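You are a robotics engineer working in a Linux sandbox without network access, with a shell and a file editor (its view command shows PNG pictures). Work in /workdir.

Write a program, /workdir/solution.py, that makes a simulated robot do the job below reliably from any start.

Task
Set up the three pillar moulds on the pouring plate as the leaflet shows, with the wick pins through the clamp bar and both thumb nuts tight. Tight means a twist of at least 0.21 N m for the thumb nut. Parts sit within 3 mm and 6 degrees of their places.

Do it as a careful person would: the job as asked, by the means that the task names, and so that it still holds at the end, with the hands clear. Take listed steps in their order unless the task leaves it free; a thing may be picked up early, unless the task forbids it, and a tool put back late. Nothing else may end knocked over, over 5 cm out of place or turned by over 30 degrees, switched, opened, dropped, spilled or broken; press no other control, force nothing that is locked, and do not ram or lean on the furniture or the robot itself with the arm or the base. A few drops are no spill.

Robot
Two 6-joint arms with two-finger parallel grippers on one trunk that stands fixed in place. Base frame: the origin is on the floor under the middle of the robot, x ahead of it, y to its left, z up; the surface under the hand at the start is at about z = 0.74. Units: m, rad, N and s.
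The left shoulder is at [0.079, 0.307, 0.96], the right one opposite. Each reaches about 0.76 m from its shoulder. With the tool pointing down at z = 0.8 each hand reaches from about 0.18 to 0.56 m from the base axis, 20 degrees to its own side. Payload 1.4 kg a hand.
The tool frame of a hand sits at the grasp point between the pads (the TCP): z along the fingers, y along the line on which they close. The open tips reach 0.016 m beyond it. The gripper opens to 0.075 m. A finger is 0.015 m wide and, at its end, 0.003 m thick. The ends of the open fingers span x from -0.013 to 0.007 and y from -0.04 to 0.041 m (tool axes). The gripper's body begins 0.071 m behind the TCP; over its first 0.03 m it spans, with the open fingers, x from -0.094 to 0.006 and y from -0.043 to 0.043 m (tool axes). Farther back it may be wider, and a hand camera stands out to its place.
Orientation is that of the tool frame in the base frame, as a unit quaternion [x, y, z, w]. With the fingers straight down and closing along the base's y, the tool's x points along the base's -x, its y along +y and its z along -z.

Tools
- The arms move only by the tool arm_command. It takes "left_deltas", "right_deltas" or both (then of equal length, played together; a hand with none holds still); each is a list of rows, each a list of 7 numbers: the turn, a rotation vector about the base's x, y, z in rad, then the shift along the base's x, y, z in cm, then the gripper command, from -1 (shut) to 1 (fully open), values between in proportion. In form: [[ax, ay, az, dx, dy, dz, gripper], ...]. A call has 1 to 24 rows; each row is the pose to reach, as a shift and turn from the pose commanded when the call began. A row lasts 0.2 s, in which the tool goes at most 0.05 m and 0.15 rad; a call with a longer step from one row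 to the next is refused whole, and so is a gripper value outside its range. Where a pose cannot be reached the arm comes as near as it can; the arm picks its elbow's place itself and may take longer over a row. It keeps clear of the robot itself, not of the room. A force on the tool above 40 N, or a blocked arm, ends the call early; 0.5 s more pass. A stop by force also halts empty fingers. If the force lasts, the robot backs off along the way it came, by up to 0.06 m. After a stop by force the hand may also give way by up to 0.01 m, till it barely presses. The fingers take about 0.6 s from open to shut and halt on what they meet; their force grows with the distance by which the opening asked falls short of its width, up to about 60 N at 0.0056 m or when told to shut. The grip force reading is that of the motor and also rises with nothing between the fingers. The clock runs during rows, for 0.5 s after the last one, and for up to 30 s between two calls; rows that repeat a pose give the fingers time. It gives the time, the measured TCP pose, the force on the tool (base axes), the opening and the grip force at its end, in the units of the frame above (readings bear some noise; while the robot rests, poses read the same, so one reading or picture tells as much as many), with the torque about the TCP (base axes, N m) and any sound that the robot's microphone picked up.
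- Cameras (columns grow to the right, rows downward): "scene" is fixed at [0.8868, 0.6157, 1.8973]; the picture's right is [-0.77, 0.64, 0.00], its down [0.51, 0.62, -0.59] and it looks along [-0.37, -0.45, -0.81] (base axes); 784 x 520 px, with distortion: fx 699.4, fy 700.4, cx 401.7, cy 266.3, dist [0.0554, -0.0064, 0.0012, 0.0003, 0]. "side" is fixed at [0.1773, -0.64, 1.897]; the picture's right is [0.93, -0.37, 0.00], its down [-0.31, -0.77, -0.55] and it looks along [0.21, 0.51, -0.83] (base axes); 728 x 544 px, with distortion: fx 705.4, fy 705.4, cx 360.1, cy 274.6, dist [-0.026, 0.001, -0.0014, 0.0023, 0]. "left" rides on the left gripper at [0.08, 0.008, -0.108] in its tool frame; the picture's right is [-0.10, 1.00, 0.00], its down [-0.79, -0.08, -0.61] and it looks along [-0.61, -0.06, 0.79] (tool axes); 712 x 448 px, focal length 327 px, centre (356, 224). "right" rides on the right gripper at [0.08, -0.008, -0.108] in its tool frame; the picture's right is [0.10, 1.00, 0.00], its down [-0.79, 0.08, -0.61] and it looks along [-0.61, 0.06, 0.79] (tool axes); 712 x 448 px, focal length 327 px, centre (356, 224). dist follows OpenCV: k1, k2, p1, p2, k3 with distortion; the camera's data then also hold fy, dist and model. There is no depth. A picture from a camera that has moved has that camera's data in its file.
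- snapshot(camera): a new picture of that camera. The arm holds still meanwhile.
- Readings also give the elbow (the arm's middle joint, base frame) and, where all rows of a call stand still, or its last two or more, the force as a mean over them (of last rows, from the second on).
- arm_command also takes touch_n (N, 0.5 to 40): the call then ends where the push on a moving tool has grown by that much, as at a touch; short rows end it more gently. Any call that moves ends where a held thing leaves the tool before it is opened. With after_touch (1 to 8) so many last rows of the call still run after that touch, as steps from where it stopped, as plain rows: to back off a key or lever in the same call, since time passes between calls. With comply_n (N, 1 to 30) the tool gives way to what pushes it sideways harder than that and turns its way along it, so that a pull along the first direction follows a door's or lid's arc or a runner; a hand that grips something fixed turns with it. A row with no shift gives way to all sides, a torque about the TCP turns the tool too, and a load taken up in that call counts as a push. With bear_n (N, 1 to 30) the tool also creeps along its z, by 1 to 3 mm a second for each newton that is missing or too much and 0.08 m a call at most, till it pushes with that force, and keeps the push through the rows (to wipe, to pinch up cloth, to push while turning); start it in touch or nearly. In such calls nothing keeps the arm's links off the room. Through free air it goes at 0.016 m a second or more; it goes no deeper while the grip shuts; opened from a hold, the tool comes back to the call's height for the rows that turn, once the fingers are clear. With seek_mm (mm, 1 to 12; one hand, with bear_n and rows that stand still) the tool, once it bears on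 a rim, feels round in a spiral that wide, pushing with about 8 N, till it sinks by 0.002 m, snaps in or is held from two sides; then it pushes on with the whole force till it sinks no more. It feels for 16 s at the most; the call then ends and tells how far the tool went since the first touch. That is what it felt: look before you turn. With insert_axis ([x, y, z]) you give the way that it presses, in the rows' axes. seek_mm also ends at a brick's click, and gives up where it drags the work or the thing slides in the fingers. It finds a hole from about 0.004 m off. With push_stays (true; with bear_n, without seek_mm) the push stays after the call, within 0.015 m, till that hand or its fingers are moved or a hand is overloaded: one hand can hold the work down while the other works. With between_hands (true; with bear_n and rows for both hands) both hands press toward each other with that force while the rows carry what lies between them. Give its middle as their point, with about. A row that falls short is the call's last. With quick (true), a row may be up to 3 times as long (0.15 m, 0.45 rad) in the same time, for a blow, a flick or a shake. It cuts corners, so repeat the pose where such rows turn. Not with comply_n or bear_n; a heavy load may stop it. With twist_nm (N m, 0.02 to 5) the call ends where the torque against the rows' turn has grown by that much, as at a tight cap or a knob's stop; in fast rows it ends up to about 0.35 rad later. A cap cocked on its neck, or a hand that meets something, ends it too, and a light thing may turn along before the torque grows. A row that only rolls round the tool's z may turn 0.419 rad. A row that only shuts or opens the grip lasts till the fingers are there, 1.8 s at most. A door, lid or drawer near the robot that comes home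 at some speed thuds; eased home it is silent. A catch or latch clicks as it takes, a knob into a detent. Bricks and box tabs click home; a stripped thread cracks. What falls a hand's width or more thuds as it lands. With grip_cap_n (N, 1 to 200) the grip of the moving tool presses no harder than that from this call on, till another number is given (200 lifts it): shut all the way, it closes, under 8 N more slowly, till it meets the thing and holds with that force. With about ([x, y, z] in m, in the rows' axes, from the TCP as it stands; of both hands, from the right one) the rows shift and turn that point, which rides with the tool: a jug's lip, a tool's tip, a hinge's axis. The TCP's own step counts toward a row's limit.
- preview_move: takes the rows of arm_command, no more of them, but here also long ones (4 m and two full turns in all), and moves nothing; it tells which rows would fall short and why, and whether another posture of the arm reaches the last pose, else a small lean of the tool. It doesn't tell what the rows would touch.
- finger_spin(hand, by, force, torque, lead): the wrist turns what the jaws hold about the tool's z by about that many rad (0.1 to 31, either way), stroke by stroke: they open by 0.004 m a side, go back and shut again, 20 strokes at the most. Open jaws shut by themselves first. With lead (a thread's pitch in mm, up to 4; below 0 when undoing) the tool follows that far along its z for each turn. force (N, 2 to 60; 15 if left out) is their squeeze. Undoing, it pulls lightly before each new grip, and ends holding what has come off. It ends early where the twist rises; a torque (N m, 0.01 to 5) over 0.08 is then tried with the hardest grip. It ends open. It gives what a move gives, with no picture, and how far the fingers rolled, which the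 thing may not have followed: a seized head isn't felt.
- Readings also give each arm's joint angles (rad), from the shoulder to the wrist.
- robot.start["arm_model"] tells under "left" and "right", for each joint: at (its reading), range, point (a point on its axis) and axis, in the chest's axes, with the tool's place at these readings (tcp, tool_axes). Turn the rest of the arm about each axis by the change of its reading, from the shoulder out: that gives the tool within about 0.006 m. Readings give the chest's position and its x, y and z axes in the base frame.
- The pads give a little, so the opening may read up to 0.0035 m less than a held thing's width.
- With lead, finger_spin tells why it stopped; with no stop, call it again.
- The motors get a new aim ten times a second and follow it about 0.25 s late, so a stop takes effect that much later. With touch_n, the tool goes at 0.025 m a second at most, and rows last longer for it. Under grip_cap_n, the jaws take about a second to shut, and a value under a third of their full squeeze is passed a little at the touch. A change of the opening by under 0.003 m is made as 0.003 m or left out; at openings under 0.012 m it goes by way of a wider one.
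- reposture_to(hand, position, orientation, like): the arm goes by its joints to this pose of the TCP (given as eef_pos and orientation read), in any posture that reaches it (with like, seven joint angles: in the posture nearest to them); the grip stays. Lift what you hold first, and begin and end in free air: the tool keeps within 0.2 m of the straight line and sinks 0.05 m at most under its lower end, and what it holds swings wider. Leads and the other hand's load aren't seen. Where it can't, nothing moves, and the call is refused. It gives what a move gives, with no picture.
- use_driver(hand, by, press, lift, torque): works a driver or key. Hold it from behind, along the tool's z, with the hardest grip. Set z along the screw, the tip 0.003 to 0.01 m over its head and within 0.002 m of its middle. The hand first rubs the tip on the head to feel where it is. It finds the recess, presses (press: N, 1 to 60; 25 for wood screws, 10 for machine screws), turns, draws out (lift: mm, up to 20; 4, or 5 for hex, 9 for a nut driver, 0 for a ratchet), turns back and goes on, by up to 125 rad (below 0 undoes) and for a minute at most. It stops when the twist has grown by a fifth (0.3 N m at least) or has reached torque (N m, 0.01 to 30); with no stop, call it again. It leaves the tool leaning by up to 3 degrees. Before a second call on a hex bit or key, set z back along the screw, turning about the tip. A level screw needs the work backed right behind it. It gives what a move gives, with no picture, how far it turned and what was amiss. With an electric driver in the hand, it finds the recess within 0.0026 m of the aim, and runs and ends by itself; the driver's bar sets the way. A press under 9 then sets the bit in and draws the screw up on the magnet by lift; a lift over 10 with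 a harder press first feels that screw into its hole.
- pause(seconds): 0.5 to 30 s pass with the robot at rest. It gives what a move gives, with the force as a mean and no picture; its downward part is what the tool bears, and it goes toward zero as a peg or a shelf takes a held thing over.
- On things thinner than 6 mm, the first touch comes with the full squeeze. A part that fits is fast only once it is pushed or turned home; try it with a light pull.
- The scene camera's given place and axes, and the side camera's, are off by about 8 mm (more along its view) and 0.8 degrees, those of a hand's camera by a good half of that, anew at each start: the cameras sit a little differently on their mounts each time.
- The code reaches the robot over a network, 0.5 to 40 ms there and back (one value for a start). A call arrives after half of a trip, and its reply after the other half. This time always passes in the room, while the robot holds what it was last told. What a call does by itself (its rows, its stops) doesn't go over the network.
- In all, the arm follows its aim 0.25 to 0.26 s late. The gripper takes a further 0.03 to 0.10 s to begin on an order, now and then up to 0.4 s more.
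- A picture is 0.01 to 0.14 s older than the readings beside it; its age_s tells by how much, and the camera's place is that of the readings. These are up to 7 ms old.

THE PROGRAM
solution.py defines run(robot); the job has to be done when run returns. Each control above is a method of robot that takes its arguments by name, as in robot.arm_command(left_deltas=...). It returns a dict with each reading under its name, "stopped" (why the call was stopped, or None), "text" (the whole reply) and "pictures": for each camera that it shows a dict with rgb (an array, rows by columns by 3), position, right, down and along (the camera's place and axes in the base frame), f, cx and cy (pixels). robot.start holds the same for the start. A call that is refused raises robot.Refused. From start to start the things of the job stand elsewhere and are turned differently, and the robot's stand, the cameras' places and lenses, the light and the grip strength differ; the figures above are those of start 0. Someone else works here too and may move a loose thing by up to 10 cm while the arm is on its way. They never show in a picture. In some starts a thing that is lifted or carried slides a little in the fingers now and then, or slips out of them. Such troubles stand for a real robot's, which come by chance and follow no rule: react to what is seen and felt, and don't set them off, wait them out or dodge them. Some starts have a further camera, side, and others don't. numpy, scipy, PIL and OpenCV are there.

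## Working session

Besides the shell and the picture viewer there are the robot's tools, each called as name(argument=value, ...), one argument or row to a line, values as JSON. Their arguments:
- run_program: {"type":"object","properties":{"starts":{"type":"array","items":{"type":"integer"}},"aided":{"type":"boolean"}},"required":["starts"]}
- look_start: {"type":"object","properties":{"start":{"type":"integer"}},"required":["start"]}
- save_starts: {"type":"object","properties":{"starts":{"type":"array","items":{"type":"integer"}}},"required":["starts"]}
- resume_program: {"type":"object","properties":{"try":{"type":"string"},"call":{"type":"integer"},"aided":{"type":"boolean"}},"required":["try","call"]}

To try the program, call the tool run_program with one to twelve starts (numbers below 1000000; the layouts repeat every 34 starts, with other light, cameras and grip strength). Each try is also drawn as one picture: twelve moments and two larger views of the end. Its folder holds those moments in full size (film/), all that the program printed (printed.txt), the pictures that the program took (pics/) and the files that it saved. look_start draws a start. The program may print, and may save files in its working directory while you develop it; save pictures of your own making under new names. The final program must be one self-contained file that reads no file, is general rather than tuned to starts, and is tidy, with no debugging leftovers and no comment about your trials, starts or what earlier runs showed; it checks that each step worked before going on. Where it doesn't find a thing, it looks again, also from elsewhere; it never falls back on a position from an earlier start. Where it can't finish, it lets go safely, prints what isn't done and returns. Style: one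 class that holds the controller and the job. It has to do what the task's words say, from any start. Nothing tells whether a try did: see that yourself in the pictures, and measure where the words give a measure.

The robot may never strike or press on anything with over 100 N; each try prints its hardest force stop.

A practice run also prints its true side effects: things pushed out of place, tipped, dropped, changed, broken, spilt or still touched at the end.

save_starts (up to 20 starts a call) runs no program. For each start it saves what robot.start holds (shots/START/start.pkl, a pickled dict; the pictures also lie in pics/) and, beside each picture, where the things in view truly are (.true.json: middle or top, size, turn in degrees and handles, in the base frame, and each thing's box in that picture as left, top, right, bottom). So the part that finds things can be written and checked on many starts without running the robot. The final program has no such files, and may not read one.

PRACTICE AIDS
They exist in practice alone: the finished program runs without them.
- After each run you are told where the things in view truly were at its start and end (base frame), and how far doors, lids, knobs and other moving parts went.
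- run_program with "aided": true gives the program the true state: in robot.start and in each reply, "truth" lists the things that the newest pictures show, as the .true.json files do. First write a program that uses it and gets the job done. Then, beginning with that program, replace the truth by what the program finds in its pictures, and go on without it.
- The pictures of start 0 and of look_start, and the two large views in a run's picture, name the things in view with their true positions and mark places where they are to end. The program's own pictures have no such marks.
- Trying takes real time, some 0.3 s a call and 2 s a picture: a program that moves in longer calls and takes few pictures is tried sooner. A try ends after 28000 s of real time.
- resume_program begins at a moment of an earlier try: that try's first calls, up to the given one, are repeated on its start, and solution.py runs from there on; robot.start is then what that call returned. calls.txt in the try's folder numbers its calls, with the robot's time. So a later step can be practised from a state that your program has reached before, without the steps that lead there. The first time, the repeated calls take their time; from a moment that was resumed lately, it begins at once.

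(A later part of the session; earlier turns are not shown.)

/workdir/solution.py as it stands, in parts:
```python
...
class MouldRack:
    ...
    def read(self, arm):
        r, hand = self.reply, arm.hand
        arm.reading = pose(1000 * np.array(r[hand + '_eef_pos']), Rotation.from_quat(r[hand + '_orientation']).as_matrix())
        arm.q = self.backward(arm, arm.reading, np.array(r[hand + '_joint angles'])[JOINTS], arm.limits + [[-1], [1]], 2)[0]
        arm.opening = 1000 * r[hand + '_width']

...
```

run_program(
  starts=[164,130,137,133,128,135],
  aided=true,
)

```text
start 164: the program crashed; ended at 216 s after 93 calls; force stops 0; side effects: none; picture: runs/073_start164/film.png
truly, at the start (base frame, m): pouring plate middle [0.508, 0.08, 0.822], turned -90.0 degrees; hexagon seal middle [0.448, 0.31, 0.761], turned -90.0 degrees; wick pin middle [0.548, 0.4, 0.805], turned -90.0 degrees; hexagon mould tube middle [0.348, -0.15, 0.793], turned -90.0 degrees; round seal middle [0.348, 0.31, 0.761], turned -90.0 degrees; wick pin middle [0.448, 0.4, 0.805], turned -90.0 degrees; round mould tube middle [0.548, -0.15, 0.793], turned -90.0 degrees; square seal middle [0.548, 0.31, 0.761], turned -90.0 degrees; wick pin middle [0.348, 0.4, 0.805], turned -90.0 degrees; square mould tube middle [0.448, -0.15, 0.793], turned -90.0 degrees; clamp bar middle [0.358, 0.08, 0.757], turned -90.0 degrees; nylon collar middle [0.348, -0.24, 0.755], turned -90.0 degrees; nylon collar middle [0.413, -0.24, 0.755], turned -90.0 degrees; thumb nut middle [0.483, -0.24, 0.758], turned -90.0 degrees; thumb nut middle [0.553, -0.24, 0.758], turned -90.0 degrees; lavender pane middle [0.603, 0.57, 0.807], turned -90.0 degrees
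truly, at the end (base frame, m): pouring plate middle [0.508, 0.08, 0.822], turned -90.0 degrees; hexagon seal middle [0.448, 0.31, 0.761], turned -90.0 degrees; wick pin middle [0.548, 0.4, 0.805], turned -90.0 degrees; hexagon mould tube middle [0.348, -0.15, 0.793], turned -90.0 degrees; round seal middle [0.507, 0.081, 0.773], turned -111.0 degrees; wick pin middle [0.448, 0.4, 0.805], turned -90.0 degrees; round mould tube middle [0.548, -0.15, 0.793], turned -90.0 degrees; square seal middle [0.506, 0.286, 0.761], turned -90.0 degrees; wick pin middle [0.348, 0.4, 0.805], turned -90.0 degrees; square mould tube middle [0.448, -0.15, 0.793], turned -90.0 degrees; clamp bar middle [0.358, 0.08, 0.757], turned -90.0 degrees; nylon collar middle [0.348, -0.24, 0.755], turned -90.0 degrees; nylon collar middle [0.413, -0.24, 0.755], turned -90.0 degrees; thumb nut middle [0.483, -0.24, 0.758], turned -90.0 degrees; thumb nut middle [0.553, -0.24, 0.758], turned -90.0 degrees; pillar mould work board middle [0.448, 0.08, 0.745], turned -90.0 degrees
TROUBLE 69 a part that was set does not show
solution.py:1854: RuntimeWarning: invalid value encountered in arccos
  print('  fallen', [(f.name, round(float(f.merit), 2), put(inv(self.site) @ f.W, self.kit[f.name].middle)[0].round().tolist(), round(np.arccos(f.W[2, 2]) / DEG)) for f in sorted(finds, key=lambda f: -f.merit)[:4]], round(time.process_time()))
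Traceback (most recent call last):
  File "solution.py", line 1903, in run
    m.go()
    ~~~~^^
  File "solution.py", line 1865, in go
    trouble = self.attempt(self.advance)
  File "solution.py", line 1846, in attempt
    return super().attempt(logged)
           ~~~~~~~~~~~~~~~^^^^^^^^
  File "solution.py", line 1631, in attempt
    self.catch_up()
    ~~~~~~~~~~~~~^^
  File "solution.py", line 1619, in catch_up
    self.find(near)
    ~~~~~~~~~^^^^^^
  File "solution.py", line 956, in find
    self.search(view, tiles[shown], fallen)
    ~~~~~~~~~~~^^^^^^^^^^^^^^^^^^^^^^^^^^^^
  File "solution.py", line 937, in search
    self.confirm([find for find in finds if self.vacant(find.W[None, :3, 3])[0]]
    ~~~~~~~~~~~~^^^^^^^^^^^^^^^^^^^^^^^^^^^^^^^^^^^^^^^^^^^^^^^^^^^^^^^^^^^^^^^^
  File "solution.py", line 1854, in confirm
    print('  fallen', [(f.name, round(float(f.merit), 2), put(inv(self.site) @ f.W, self.kit[f.name].middle)[0].round().tolist(), round(np.arccos(f.W[2, 2]) / DEG)) for f in sorted(finds, key=lambda f: -f.merit)[:4]], round(time.process_time()))
                                                                                                                                  ~~~~~^^^^^^^^^^^^^^^^^^^^^^^^^^^^
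ValueError: cannot convert float NaN to integer

start 130: the program ran to its end; ended at 1614 s after 817 calls; force stops 0; side effects: none; picture: runs/073_start130/film.png
truly, at the start (base frame, m): pouring plate middle [0.508, 0.08, 0.822], turned -90.0 degrees; hexagon seal middle [0.448, 0.31, 0.761], turned -90.0 degrees; wick pin middle [0.548, 0.4, 0.805], turned -90.0 degrees; hexagon mould tube middle [0.348, -0.15, 0.793], turned -90.0 degrees; round seal middle [0.348, 0.31, 0.761], turned -90.0 degrees; wick pin middle [0.448, 0.4, 0.805], turned -90.0 degrees; round mould tube middle [0.548, -0.15, 0.793], turned -90.0 degrees; square seal middle [0.548, 0.31, 0.761], turned -90.0 degrees; wick pin middle [0.348, 0.4, 0.805], turned -90.0 degrees; square mould tube middle [0.448, -0.15, 0.793], turned -90.0 degrees; clamp bar middle [0.358, 0.08, 0.757], turned -90.0 degrees; nylon collar middle [0.348, -0.24, 0.755], turned -90.0 degrees; nylon collar middle [0.413, -0.24, 0.755], turned -90.0 degrees; thumb nut middle [0.483, -0.24, 0.758], turned -90.0 degrees; thumb nut middle [0.553, -0.24, 0.758], turned -90.0 degrees; lavender pane middle [0.603, 0.57, 0.807], turned -90.0 degrees
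truly, at the end (base frame, m): pouring plate middle [0.508, 0.08, 0.822], turned -90.0 degrees; hexagon seal middle [0.508, 0.158, 0.773], turned -150.0 degrees; wick pin middle [0.508, 0.002, 0.829], turned -130.0 degrees; hexagon mould tube middle [0.508, 0.159, 0.817], turned -31.0 degrees; round seal middle [0.508, 0.08, 0.773], turned -131.0 degrees; wick pin middle [0.508, 0.081, 0.829], turned -139.0 degrees; round mould tube middle [0.508, 0.08, 0.817], turned -46.0 degrees; square seal middle [0.508, 0.002, 0.773], turned -90.0 degrees; wick pin middle [0.508, 0.159, 0.829], turned -155.0 degrees; square mould tube middle [0.507, 0.002, 0.817], turned -91.0 degrees; clamp bar middle [0.508, 0.08, 0.866], turned -90.0 degrees; nylon collar middle [0.508, 0.209, 0.876], turned -35.0 degrees; nylon collar middle [0.508, -0.05, 0.876], turned -76.0 degrees; thumb nut middle [0.508, 0.21, 0.888], turned -36.0 degrees; thumb nut middle [0.508, -0.05, 0.888], turned -59.0 degrees; lavender pane middle [0.603, 0.57, 0.807], turned -90.0 degrees
TROUBLE 65 a part that was set does not show
TROUBLE 287 a part that was set does not show
TROUBLE 449 a part that was set does not show

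start 137: the program ran to its end; ended at 1332 s after 788 calls; force stops 0; side effects: none; picture: runs/073_start137/film.png
truly, at the start (base frame, m): pouring plate middle [0.558, 0.18, 0.822], turned -90.0 degrees; hexagon seal middle [0.498, 0.41, 0.761], turned -90.0 degrees; wick pin middle [0.598, 0.5, 0.805], turned -90.0 degrees; hexagon mould tube middle [0.398, -0.05, 0.793], turned -90.0 degrees; round seal middle [0.398, 0.41, 0.761], turned -90.0 degrees; wick pin middle [0.498, 0.5, 0.805], turned -90.0 degrees; round mould tube middle [0.598, -0.05, 0.793], turned -90.0 degrees; square seal middle [0.598, 0.41, 0.761], turned -90.0 degrees; wick pin middle [0.398, 0.5, 0.805], turned -90.0 degrees; square mould tube middle [0.498, -0.05, 0.793], turned -90.0 degrees; clamp bar middle [0.408, 0.18, 0.757], turned -90.0 degrees; nylon collar middle [0.398, -0.14, 0.755], turned -90.0 degrees; nylon collar middle [0.463, -0.14, 0.755], turned -90.0 degrees; thumb nut middle [0.533, -0.14, 0.758], turned -90.0 degrees; thumb nut middle [0.603, -0.14, 0.758], turned -90.0 degrees; pillar mould work board middle [0.498, 0.18, 0.745], turned -90.0 degrees
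truly, at the end (base frame, m): pouring plate middle [0.523, 0.18, 0.822], turned -90.0 degrees; hexagon seal middle [0.524, 0.259, 0.773], turned -90.0 degrees; wick pin middle [0.522, 0.102, 0.829], turned -125.0 degrees; hexagon mould tube middle [0.524, 0.258, 0.817], turned -90.0 degrees; round seal middle [0.523, 0.181, 0.773], turned -45.0 degrees; wick pin middle [0.524, 0.181, 0.829], turned -124.0 degrees; round mould tube middle [0.524, 0.181, 0.817], turned -84.0 degrees; square seal middle [0.523, 0.102, 0.773], turned -90.0 degrees; wick pin middle [0.523, 0.259, 0.829], turned -173.0 degrees; square mould tube middle [0.523, 0.102, 0.817], turned -91.0 degrees; clamp bar middle [0.523, 0.181, 0.866], turned -90.0 degrees; nylon collar middle [0.524, 0.31, 0.876], turned -34.0 degrees; nylon collar middle [0.524, 0.05, 0.876], turned -75.0 degrees; thumb nut middle [0.524, 0.31, 0.888], turned -76.0 degrees; thumb nut middle [0.523, 0.05, 0.888], turned -71.0 degrees
TROUBLE 40 the left arm was stopped
TROUBLE 85 a part that was set does not show
TROUBLE 285 a part that was set does not show
TROUBLE 433 a part that was set does not show
TROUBLE 501 the collar does not go home

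start 133: the program ran to its end; ended at 1337 s after 726 calls; force stops 0; side effects: none; picture: runs/073_start133/film.png
truly, at the start (base frame, m): pouring plate middle [0.458, 0.18, 0.822], turned -90.0 degrees; hexagon seal middle [0.398, 0.41, 0.761], turned -90.0 degrees; wick pin middle [0.498, 0.5, 0.805], turned -90.0 degrees; hexagon mould tube middle [0.298, -0.05, 0.793], turned -90.0 degrees; round seal middle [0.298, 0.41, 0.761], turned -90.0 degrees; wick pin middle [0.398, 0.5, 0.805], turned -90.0 degrees; round mould tube middle [0.498, -0.05, 0.793], turned -90.0 degrees; square seal middle [0.498, 0.41, 0.761], turned -90.0 degrees; wick pin middle [0.298, 0.5, 0.805], turned -90.0 degrees; square mould tube middle [0.398, -0.05, 0.793], turned -90.0 degrees; clamp bar middle [0.308, 0.18, 0.757], turned -90.0 degrees; nylon collar middle [0.298, -0.14, 0.755], turned -90.0 degrees; nylon collar middle [0.363, -0.14, 0.755], turned -90.0 degrees; thumb nut middle [0.433, -0.14, 0.758], turned -90.0 degrees; thumb nut middle [0.503, -0.14, 0.758], turned -90.0 degrees; pillar mould work board middle [0.398, 0.18, 0.745], turned -90.0 degrees
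truly, at the end (base frame, m): pouring plate middle [0.457, 0.181, 0.822], turned -90.0 degrees; hexagon seal middle [0.457, 0.259, 0.773], turned -150.0 degrees; wick pin middle [0.457, 0.103, 0.829], turned -65.0 degrees; hexagon mould tube middle [0.457, 0.259, 0.817], turned -91.0 degrees; round seal middle [0.458, 0.181, 0.773], turned -141.0 degrees; wick pin middle [0.458, 0.181, 0.829], turned -88.0 degrees; round mould tube middle [0.458, 0.181, 0.817], turned -74.0 degrees; square seal middle [0.457, 0.103, 0.773], turned -91.0 degrees; wick pin middle [0.458, 0.259, 0.829], turned -164.0 degrees; square mould tube middle [0.457, 0.103, 0.817], turned -2.0 degrees; clamp bar middle [0.457, 0.181, 0.866], turned -90.0 degrees; nylon collar middle [0.458, 0.31, 0.877], turned -35.0 degrees; nylon collar middle [0.456, 0.051, 0.876], turned -90.0 degrees; thumb nut middle [0.458, 0.311, 0.889], turned -10.0 degrees; thumb nut middle [0.457, 0.051, 0.888], turned -68.0 degrees; pillar mould work board middle [0.398, 0.18, 0.745], turned -90.0 degrees
TROUBLE 65 a part that was set does not show
TROUBLE 276 a part that was set does not show
TROUBLE 436 the thumb nut slipped out of the fingers
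TROUBLE 463 the collar is not where it was

start 128: the program ran to its end; ended at 1575 s after 822 calls; force stops 0; side effects: none; picture: runs/073_start128/film.png
truly, at the start (base frame, m): pouring plate middle [0.511, 0.182, 0.822], turned -90.0 degrees; hexagon seal middle [0.451, 0.412, 0.761], turned -90.0 degrees; wick pin middle [0.551, 0.502, 0.805], turned -90.0 degrees; hexagon mould tube middle [0.351, -0.048, 0.793], turned -90.0 degrees; round seal middle [0.351, 0.412, 0.761], turned -90.0 degrees; wick pin middle [0.451, 0.502, 0.805], turned -90.0 degrees; round mould tube middle [0.551, -0.048, 0.793], turned -90.0 degrees; square seal middle [0.551, 0.412, 0.761], turned -90.0 degrees; wick pin middle [0.351, 0.502, 0.805], turned -90.0 degrees; square mould tube middle [0.451, -0.048, 0.793], turned -90.0 degrees; clamp bar middle [0.368, 0.23, 0.757], turned 59.0 degrees; nylon collar middle [0.351, -0.138, 0.755], turned -90.0 degrees; nylon collar middle [0.416, -0.138, 0.755], turned -90.0 degrees; thumb nut middle [0.486, -0.138, 0.758], turned -90.0 degrees; thumb nut middle [0.556, -0.138, 0.758], turned -90.0 degrees; pillar mould work board middle [0.451, 0.182, 0.745], turned -90.0 degrees
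truly, at the end (base frame, m): pouring plate middle [0.511, 0.182, 0.822], turned -90.0 degrees; hexagon seal middle [0.511, 0.26, 0.773], turned -150.0 degrees; wick pin middle [0.511, 0.104, 0.829], turned -146.0 degrees; hexagon mould tube middle [0.511, 0.26, 0.817], turned -91.0 degrees; round seal middle [0.511, 0.182, 0.773], turned 160.0 degrees; wick pin middle [0.511, 0.182, 0.829], turned -127.0 degrees; round mould tube middle [0.511, 0.183, 0.817], turned -75.0 degrees; square seal middle [0.511, 0.104, 0.773], turned -91.0 degrees; wick pin middle [0.511, 0.26, 0.829], turned 140.0 degrees; square mould tube middle [0.51, 0.104, 0.817], turned -90.0 degrees; clamp bar middle [0.51, 0.182, 0.866], turned -90.0 degrees; nylon collar middle [0.511, 0.311, 0.876], turned -34.0 degrees; nylon collar middle [0.511, 0.051, 0.876], turned -63.0 degrees; thumb nut middle [0.511, 0.312, 0.888], turned -50.0 degrees; thumb nut middle [0.511, 0.052, 0.888], turned -41.0 degrees; pillar mould work board middle [0.451, 0.182, 0.745], turned -90.0 degrees

start 135: the program ran to its end; ended at 1268 s after 726 calls; force stops 0; side effects: none; picture: runs/073_start135/film.png
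truly, at the start (base frame, m): pouring plate middle [0.464, 0.23, 0.822], turned -91.0 degrees; hexagon seal middle [0.409, 0.461, 0.761], turned -91.0 degrees; wick pin middle [0.511, 0.549, 0.805], turned -91.0 degrees; hexagon mould tube middle [0.3, 0.003, 0.793], turned -91.0 degrees; round seal middle [0.309, 0.463, 0.761], turned -91.0 degrees; wick pin middle [0.411, 0.551, 0.805], turned -91.0 degrees; round mould tube middle [0.5, -0.001, 0.793], turned -91.0 degrees; square seal middle [0.509, 0.459, 0.761], turned -91.0 degrees; wick pin middle [0.311, 0.553, 0.805], turned -91.0 degrees; square mould tube middle [0.4, 0.001, 0.793], turned -91.0 degrees; clamp bar middle [0.314, 0.233, 0.757], turned -91.0 degrees; nylon collar middle [0.298, -0.087, 0.755], turned -91.0 degrees; nylon collar middle [0.363, -0.088, 0.755], turned -91.0 degrees; thumb nut middle [0.433, -0.09, 0.758], turned -91.0 degrees; thumb nut middle [0.503, -0.091, 0.758], turned -91.0 degrees; pillar mould work board middle [0.404, 0.231, 0.745], turned -91.0 degrees
truly, at the end (base frame, m): pouring plate middle [0.464, 0.231, 0.822], turned -91.0 degrees; hexagon seal middle [0.465, 0.309, 0.773], turned -151.0 degrees; wick pin middle [0.462, 0.153, 0.829], turned -143.0 degrees; hexagon mould tube middle [0.465, 0.309, 0.817], turned 28.0 degrees; round seal middle [0.463, 0.231, 0.773], turned -141.0 degrees; wick pin middle [0.463, 0.231, 0.829], turned 153.0 degrees; round mould tube middle [0.463, 0.232, 0.817], turned -76.0 degrees; square seal middle [0.462, 0.153, 0.773], turned -2.0 degrees; wick pin middle [0.466, 0.309, 0.829], turned -171.0 degrees; square mould tube middle [0.462, 0.153, 0.817], turned 177.0 degrees; clamp bar middle [0.464, 0.231, 0.866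], turned -91.0 degrees; nylon collar middle [0.467, 0.36, 0.876], turned -18.0 degrees; nylon collar middle [0.461, 0.101, 0.876], turned -63.0 degrees; thumb nut middle [0.467, 0.361, 0.888], turned -42.0 degrees; thumb nut middle [0.461, 0.101, 0.888], turned -15.0 degrees; pillar mould work board middle [0.404, 0.231, 0.745], turned -91.0 degrees
TROUBLE 50 the square seal is not where it was
TROUBLE 66 a part that was set does not show
TROUBLE 284 a part that was set does not show
TROUBLE 440 a part that was set does not show
```

```bash
cd /workdir; grep -n "arccos\|arcsin\|sqrt" src/[a-y]_*.py | cut -c1-190; sed -i 's/round(np.arccos(f.W\[2, 2\]) \/ DEG)/round(np.arccos(np.clip(f.W[2, 2], -1, 1)) \/ DEG)/' src/z_dev.py; grep -h "MODE" runs/073_*/log.txt | tr '\n' ' '; echo; grep -n -B3 -A3 "the left arm was stopped" runs/073_start137/log.txt | cut -c1-220; grep -n -B14 -A3 "collar does not go home" runs/073_start137/log.txt | cut -c1-200
```

```text
src/a_head.py:165:    lean = np.arccos(min(W[2, 2], 1))
src/c_vision.py:40:                for angle in np.arctan2(out[1], out[0]) + np.array([-1, 1]) * np.arccos(radius / np.linalg.norm(out)):
src/c_vision.py:116:        return np.sqrt(np.einsum('ij,jk,ik->i', J, S, J).mean()) if edge.weights.sum() > 6 else 0
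src/c_vision.py:125:            root = vectors * np.sqrt(np.maximum(values, 0))
MODE True MODE False MODE False MODE False MODE False MODE False 
54-   cmp collar [ 451.3 -140.3  755.5] [-11.7  -0.3   0.5] -90.0 -90.0 tilt 0 rel [320.3 -93.9   4. ]
55-   cmp thumb nut [ 521.5 -140.7  758.5] [-11.5  -0.7   0.5] -81.7 -90.0 tilt 0 rel [320.1 -23.9   7. ]
56-   cmp square tube [486.5 -50.2 793.4] [-11.5  -0.2   0.4] -90.2 -90.0 tilt 0 rel [230.2 -59.2  42. ]
57: TROUBLE 40 112.2 RuntimeError('the left arm was stopped')
58-  ANCHOR 42
59-  look 44 left t=117.5 [ 0.3 -0.1  0.3] [0.3 0.1 0.1] ppl1.06 htu1.03 sse1.01 stu1.09 1.3 
60-STEP 1 plate within reach
350-  look 462 left t=791.6 [ 0.   0.4 -0.4] [0.  0.  0.1] tnu0.95 cco1.06 0.2 
351-  settle True 5 [[-0.2, 0.5, 0.1]] sag [ 0.  0. -2.  6.  1.  2.] fr [2. 6. 4. 5. 3. 2.]
352-  jaws 20.4 39.3
353-  look 471 left t=803.7 [-0.4 -0.5 -0.1] [ 0.   0.1 -0.1] ppl1.14 cba1.03 tnu1.00 cco1.01 0.2  slid [-0.5  0.  -0.5] [ 0.   0.7 -0. ]
354-  look 473 left t=804.9 [-0.3 -0.5  0.1] [ 0.  0. -0.] ppl1.10 cba1.02 tnu1.00 cco1.02 0.2  slid [ 0.   0.  -0.1] [ 0.   0.1 -0. ]
355-    off [-0.  -0.4 19.9] [-0.1 -0.1  0. ] [[-1.7, 0.5, 5.5]]
356-  look 480 left t=811.7 [-0.  0. -0.] [-0.  0.  0.] ppl1.11 cba1.06 tnu1.01 cco1.01 0.2  slid [ 0.1  0.  -0.1] [ 0.   0.1 -0. ]
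357-    off [-0.2  0.3 20. ] [-0.5 -0.4 -0.1] [[-1.7, -0.2, 3.8]]
358-  look 486 left t=817.9 [0.8 1.3 0.3] [-0.   0.1  0. ] ppl1.08 cba1.03 tnu1.02 cco1.02 0.3  slid [ 0.   0.  -0.1] [ 0.   0.1 -0. ]
359-  settle True 5 [[0.2, 0.2, -0.7], [0.2, 0.2, -0.7]] sag [ 3.  4. -9.  2.  3.  2.] fr [1. 6. 4. 3. 3. 1.]
360-    off [ 1.  -2.1 21.5] [-0.4 -0.7  0.1] [[0.0, -0.2, 6.2]]
361-  look 495 left t=829.2 [-1.2 -0.7  1.6] [0.4 0.  0. ] ppl0.84 cba0.53 tnu0.97 cco1.05 0.3  slid [ 0.  0. -0.] [ 0.   0.1 -0. ]
362-  look 501 left t=836.6 [-0.3 -0.2 -0.3] [ 0.   0.  -0.1] ppl0.90 cba1.06 tnu1.00 cco1.08 0.3 
363-   cmp collar [462.6 -34.7 755.5] [-10.4   0.3   0.5] -45.5 -91.0 tilt 0 rel [214.9 -51.6   4. ]
364: TROUBLE 501 836.6 RuntimeError('the collar does not go home')
365-CHECK ['thumb nut on the left stud']
366-  look 503 left t=842.0 [0.4 0.6 0.2] [-0.   0.   0.1] ppl1.03 cba1.02 htu0.99 cco1.01 tnu1.03 stu1.05 rtu0.98 0.5 
367-STEP 14 collar on the right stud
```

```bash
cd /workdir; cat src/[a-y]_*.py > solution.py; cp solution.py dev/clean_074.py; python3 -c "import ast;ast.parse(open('solution.py').read())"; wc -l solution.py; awk 'length>140' solution.py | wc -l; grep -n "^class \|open(\|print(" solution.py; python3 -m pyflakes solution.py 2>&1 | head; sed -n 1,110p solution.py
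```

```text
1655 solution.py
0
347:class MouldRack:
1648:            print(f'Stopped, as {trouble}. Not done:', '; '.join(what for what, _ in self.steps()))
1651:            print(f'The hands are not clear, as {trouble}.')
python3.13: No module named pyflakes
"""Sets up the pillar mould rack: seals, wick pins, tubes, clamp bar, collars and thumb nuts.

Lengths are in mm, angles in rad, poses are 4 x 4 matrices. The hand cameras measure each part by
fitting its edges. One Kalman filter holds the parts' poses together with the errors of the arms
and of the camera mounts, so every picture also calibrates the arm that took it.
"""
from functools import cache, partial
from itertools import product
from types import SimpleNamespace as Record

import cv2
import numpy as np
from scipy.ndimage import gaussian_filter1d
from scipy.sparse.csgraph import dijkstra
from scipy.spatial import ConvexHull, KDTree
from scipy.spatial.transform import Rotation

HANDS = ('left', 'right')
JOINTS = [0, 1, 3, 4, 5, 6]             # the six real joints among the seven readings
FRICTION = np.array([4, 8, 6, 4, 6, 4]) / 1000      # by how much each joint trails its command
STIFFNESS = np.array([80, 80, 80, 10, 10, 10])      # of the joints, in N m per rad
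DEG = np.pi / 180
BOARD = 751.                            # the height of the work board
BOARD_MIDDLE, BOARD_HALF = np.array([[0, -60], [380, 160]])      # its extent, in the frame of the plate as it is found
OPEN = 75.
POCKETS = {'hexagon': (6, 26, -78), 'round': (0, 28, 0), 'square': (4, 24, 78)}   # sides, half width, place
STUDS = (-130, 130)
STUD_TOP = 142.5
CLAMPED = 130.                          # the height of a tight nut over the board
# height: of the seat, catches: the heights above it where the part meets a guide, over: from where it comes down,
# aside: from where the seat is first seen, feel: by how many degrees it is rocked to find its guides,
# force: that pushes it home, rock: whether it is rocked meanwhile, short and lean: by how many mm and degrees it may stay off
SEATS = {name: Record(**dict(zip(('height', 'catches', 'over', 'aside', 'feel', 'force', 'rock', 'short', 'lean'), numbers)))
         for name, numbers in dict(seal=(12, [5], 22, 0, 0, 4, 1, 1.6, 2.5), pin=(24, [8], 35, 0, 0, 5, 0, 2, 6),
                                   tube=(24, [8], 118, -45, 0, 10, 1, 2, 3), bar=(109, [33.5, 23], 48, -45, 1.2, 7, 0, 2, 2),
                                   collar=(121, [21.5], 38, 0, 0, 0, 0, 3, 4), nut=(135, [7.5], 25, 0, 0, 6, 0, 5.8, 4)).items()}
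NEEDED = {'plate': 1, 'wick pin': 3, 'clamp bar': 1, 'collar': 2, 'thumb nut': 2,
          **{f'{form} {part}': 1 for form in POCKETS for part in ('seal', 'tube')}}
FINGER_OUTLINE = np.array([[-36.9, .3, -28.5], [-14, -.7, -.1], [-5.7, -.7, 8.7], [-2.1, -.2, 14.6], [5.7, .1, 14.6],
                           [7.8, 1.7, 13.1], [8.8, 4.7, -8.9], [9.6, 6.7, -19.7], [9.2, 20.8, -52]])
GOOD, SURE = .72, .9                    # how clearly a part's edges show, against the camera's usual
FAINT = .1                              # by how much the edges of the dark plate and the rubber seals may show less
GLARE = .025                            # the share by which a pin's mirroring foot may mislead about its distance
HUES = {'round seal': 178, 'hexagon seal': 27, 'square seal': 340, 'clamp bar': 18, 'thumb nut': 43}
TRUNK = np.array([[1, 0, 0, 163], [0, 1, 0, 420], [0, -1, 0, 420], [0, 0, 1, 852.]])
LEAFLET = np.array([[0, -1, 0, -145], [0, 0, 1, 290.]])      # the space behind the plate, in the plate's frame
LANE = np.array([[0, -110, 0.]])        # a point of the board in front of the plate, in the plate's frame
STEP, FINE = 7.5 * DEG, 4 * DEG         # by how much a loose and a snug nut are turned in a row
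SNUG, TIGHT = .15, .33                  # torques in N m, the second with a margin for the joints' friction
TILTS = np.arange(0, 61, 10) * DEG      # of the fingers against a part's axis
ANY_TILT = np.arange(-140, 141, 10) * DEG
BACK = 70.                              # how far the hand stands back from a part to look at it
PAD = np.array([2.3, 0, 11])             # the point of the tool frame that is put on a part's axis


def require(condition, trouble):
    if not condition:
        raise RuntimeError(trouble)


def seen(thing):
    return thing.score is not None and thing.score > GOOD


def kind(name):
    return name.split()[-1]


def covers(upper, lower):
    """Whether one part that is set keeps an earlier one in its place."""
    order = list(SEATS)
    return (order.index(kind(upper.name)) > order.index(kind(lower.name))
            and (abs(upper.T[0, 3] - lower.T[0, 3]) < 5 or 'clamp bar' in (upper.name, lower.name)))


def pose(place=(0, 0, 0), turn=None, yaw=0.):
    T = twist([*place, 0, 0, yaw])
    if turn is not None:
        T[:3, :3] = turn
    return T


def twist(x):
    """The pose, or poses, for rows of a shift and a rotation vector."""
    x = np.array(x, float)
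    T = np.tile(np.eye(4), x.shape[:-1] + (1, 1))
    T[..., :3, :3] = Rotation.from_rotvec(x[..., 3:]).as_matrix()
    T[..., :3, 3] = x[..., :3]
    return T


def inv(T):
    return np.linalg.inv(T)


def put(T, points):
    return points @ np.swapaxes(T[..., :3, :3], -1, -2) + T[..., None, :3, 3]


def shifted(T, by):
    return pose(by) @ T


def gap(A, B):
    """The shift and the rotation vector that lead from pose A to pose B, in the outer frame's axes."""
    turn = Rotation.from_matrix(B[..., :3, :3] @ np.swapaxes(A[..., :3, :3], -1, -2))
    return np.concatenate([B[..., :3, 3] - A[..., :3, 3], turn.as_rotvec()], -1)


def moved(T, by):
```

```bash
cd /workdir; sed -n '1,60p' runs/073_start137/log.txt | grep -v "   cmp\|  finds" | tail -14 | cut -c1-240; sed -n '36,44p' runs/073_start137/calls.txt | cut -c1-220
```

```text
  look 27 right t=80.1 [-0.9  1.1  0. ] [-0.   0.  -0.1] ppl1.11 cba1.09 htu1.00 rtu0.95 tnu0.99 stu1.04 0.7 
  confirmed square tube 0
CHECKPOINT stage 1 call 27 t=80.1 cpu=35 clock=04:03:16
STEP 1 plate within reach
 grasp plate 1.9 left 0
  look 32 left t=100.7 [-2.2  0.8 -1.1] [-0.  -0.3  0.1] ppl1.05 0.3 
  look 34 left t=102.5 [-3.8 -2.5 -0.5] [ 0.3 -0.4  0.6] ppl0.94 0.4 
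   pull [-6.  0. -2.] [-10.    1.   -5.4] [ 0.3  2.1 -0.4] [6.7, -0.2, 2.8]
   pull [-7.  0. -3.] [-8.4  0.8 -4.9] [ 0.3  1.7 -0.3] [6.9, 0.0, 5.3]
   ! 40 112.2 stopped in row 5 (left hand): the arm was blocked (hand on something outside); the commanded pose is now the measured one {} [568. 179. 780.] 75.1
 TROUBLE 40 112.2 RuntimeError('the left arm was stopped')
  ANCHOR 42
  look 44 left t=117.5 [ 0.3 -0.1  0.3] [0.3 0.1 0.1] ppl1.06 htu1.03 sse1.01 stu1.09 1.3 
STEP 1 plate within reach
36 104.7 s arm_command
37 105.4 s arm_command
38 108.9 s arm_command
39 110.2 s arm_command
40 112.2 s arm_command
41 114.2 s arm_command
42 115.0 s reposture_to
43 117.5 s arm_command
44 117.5 s snapshot
```

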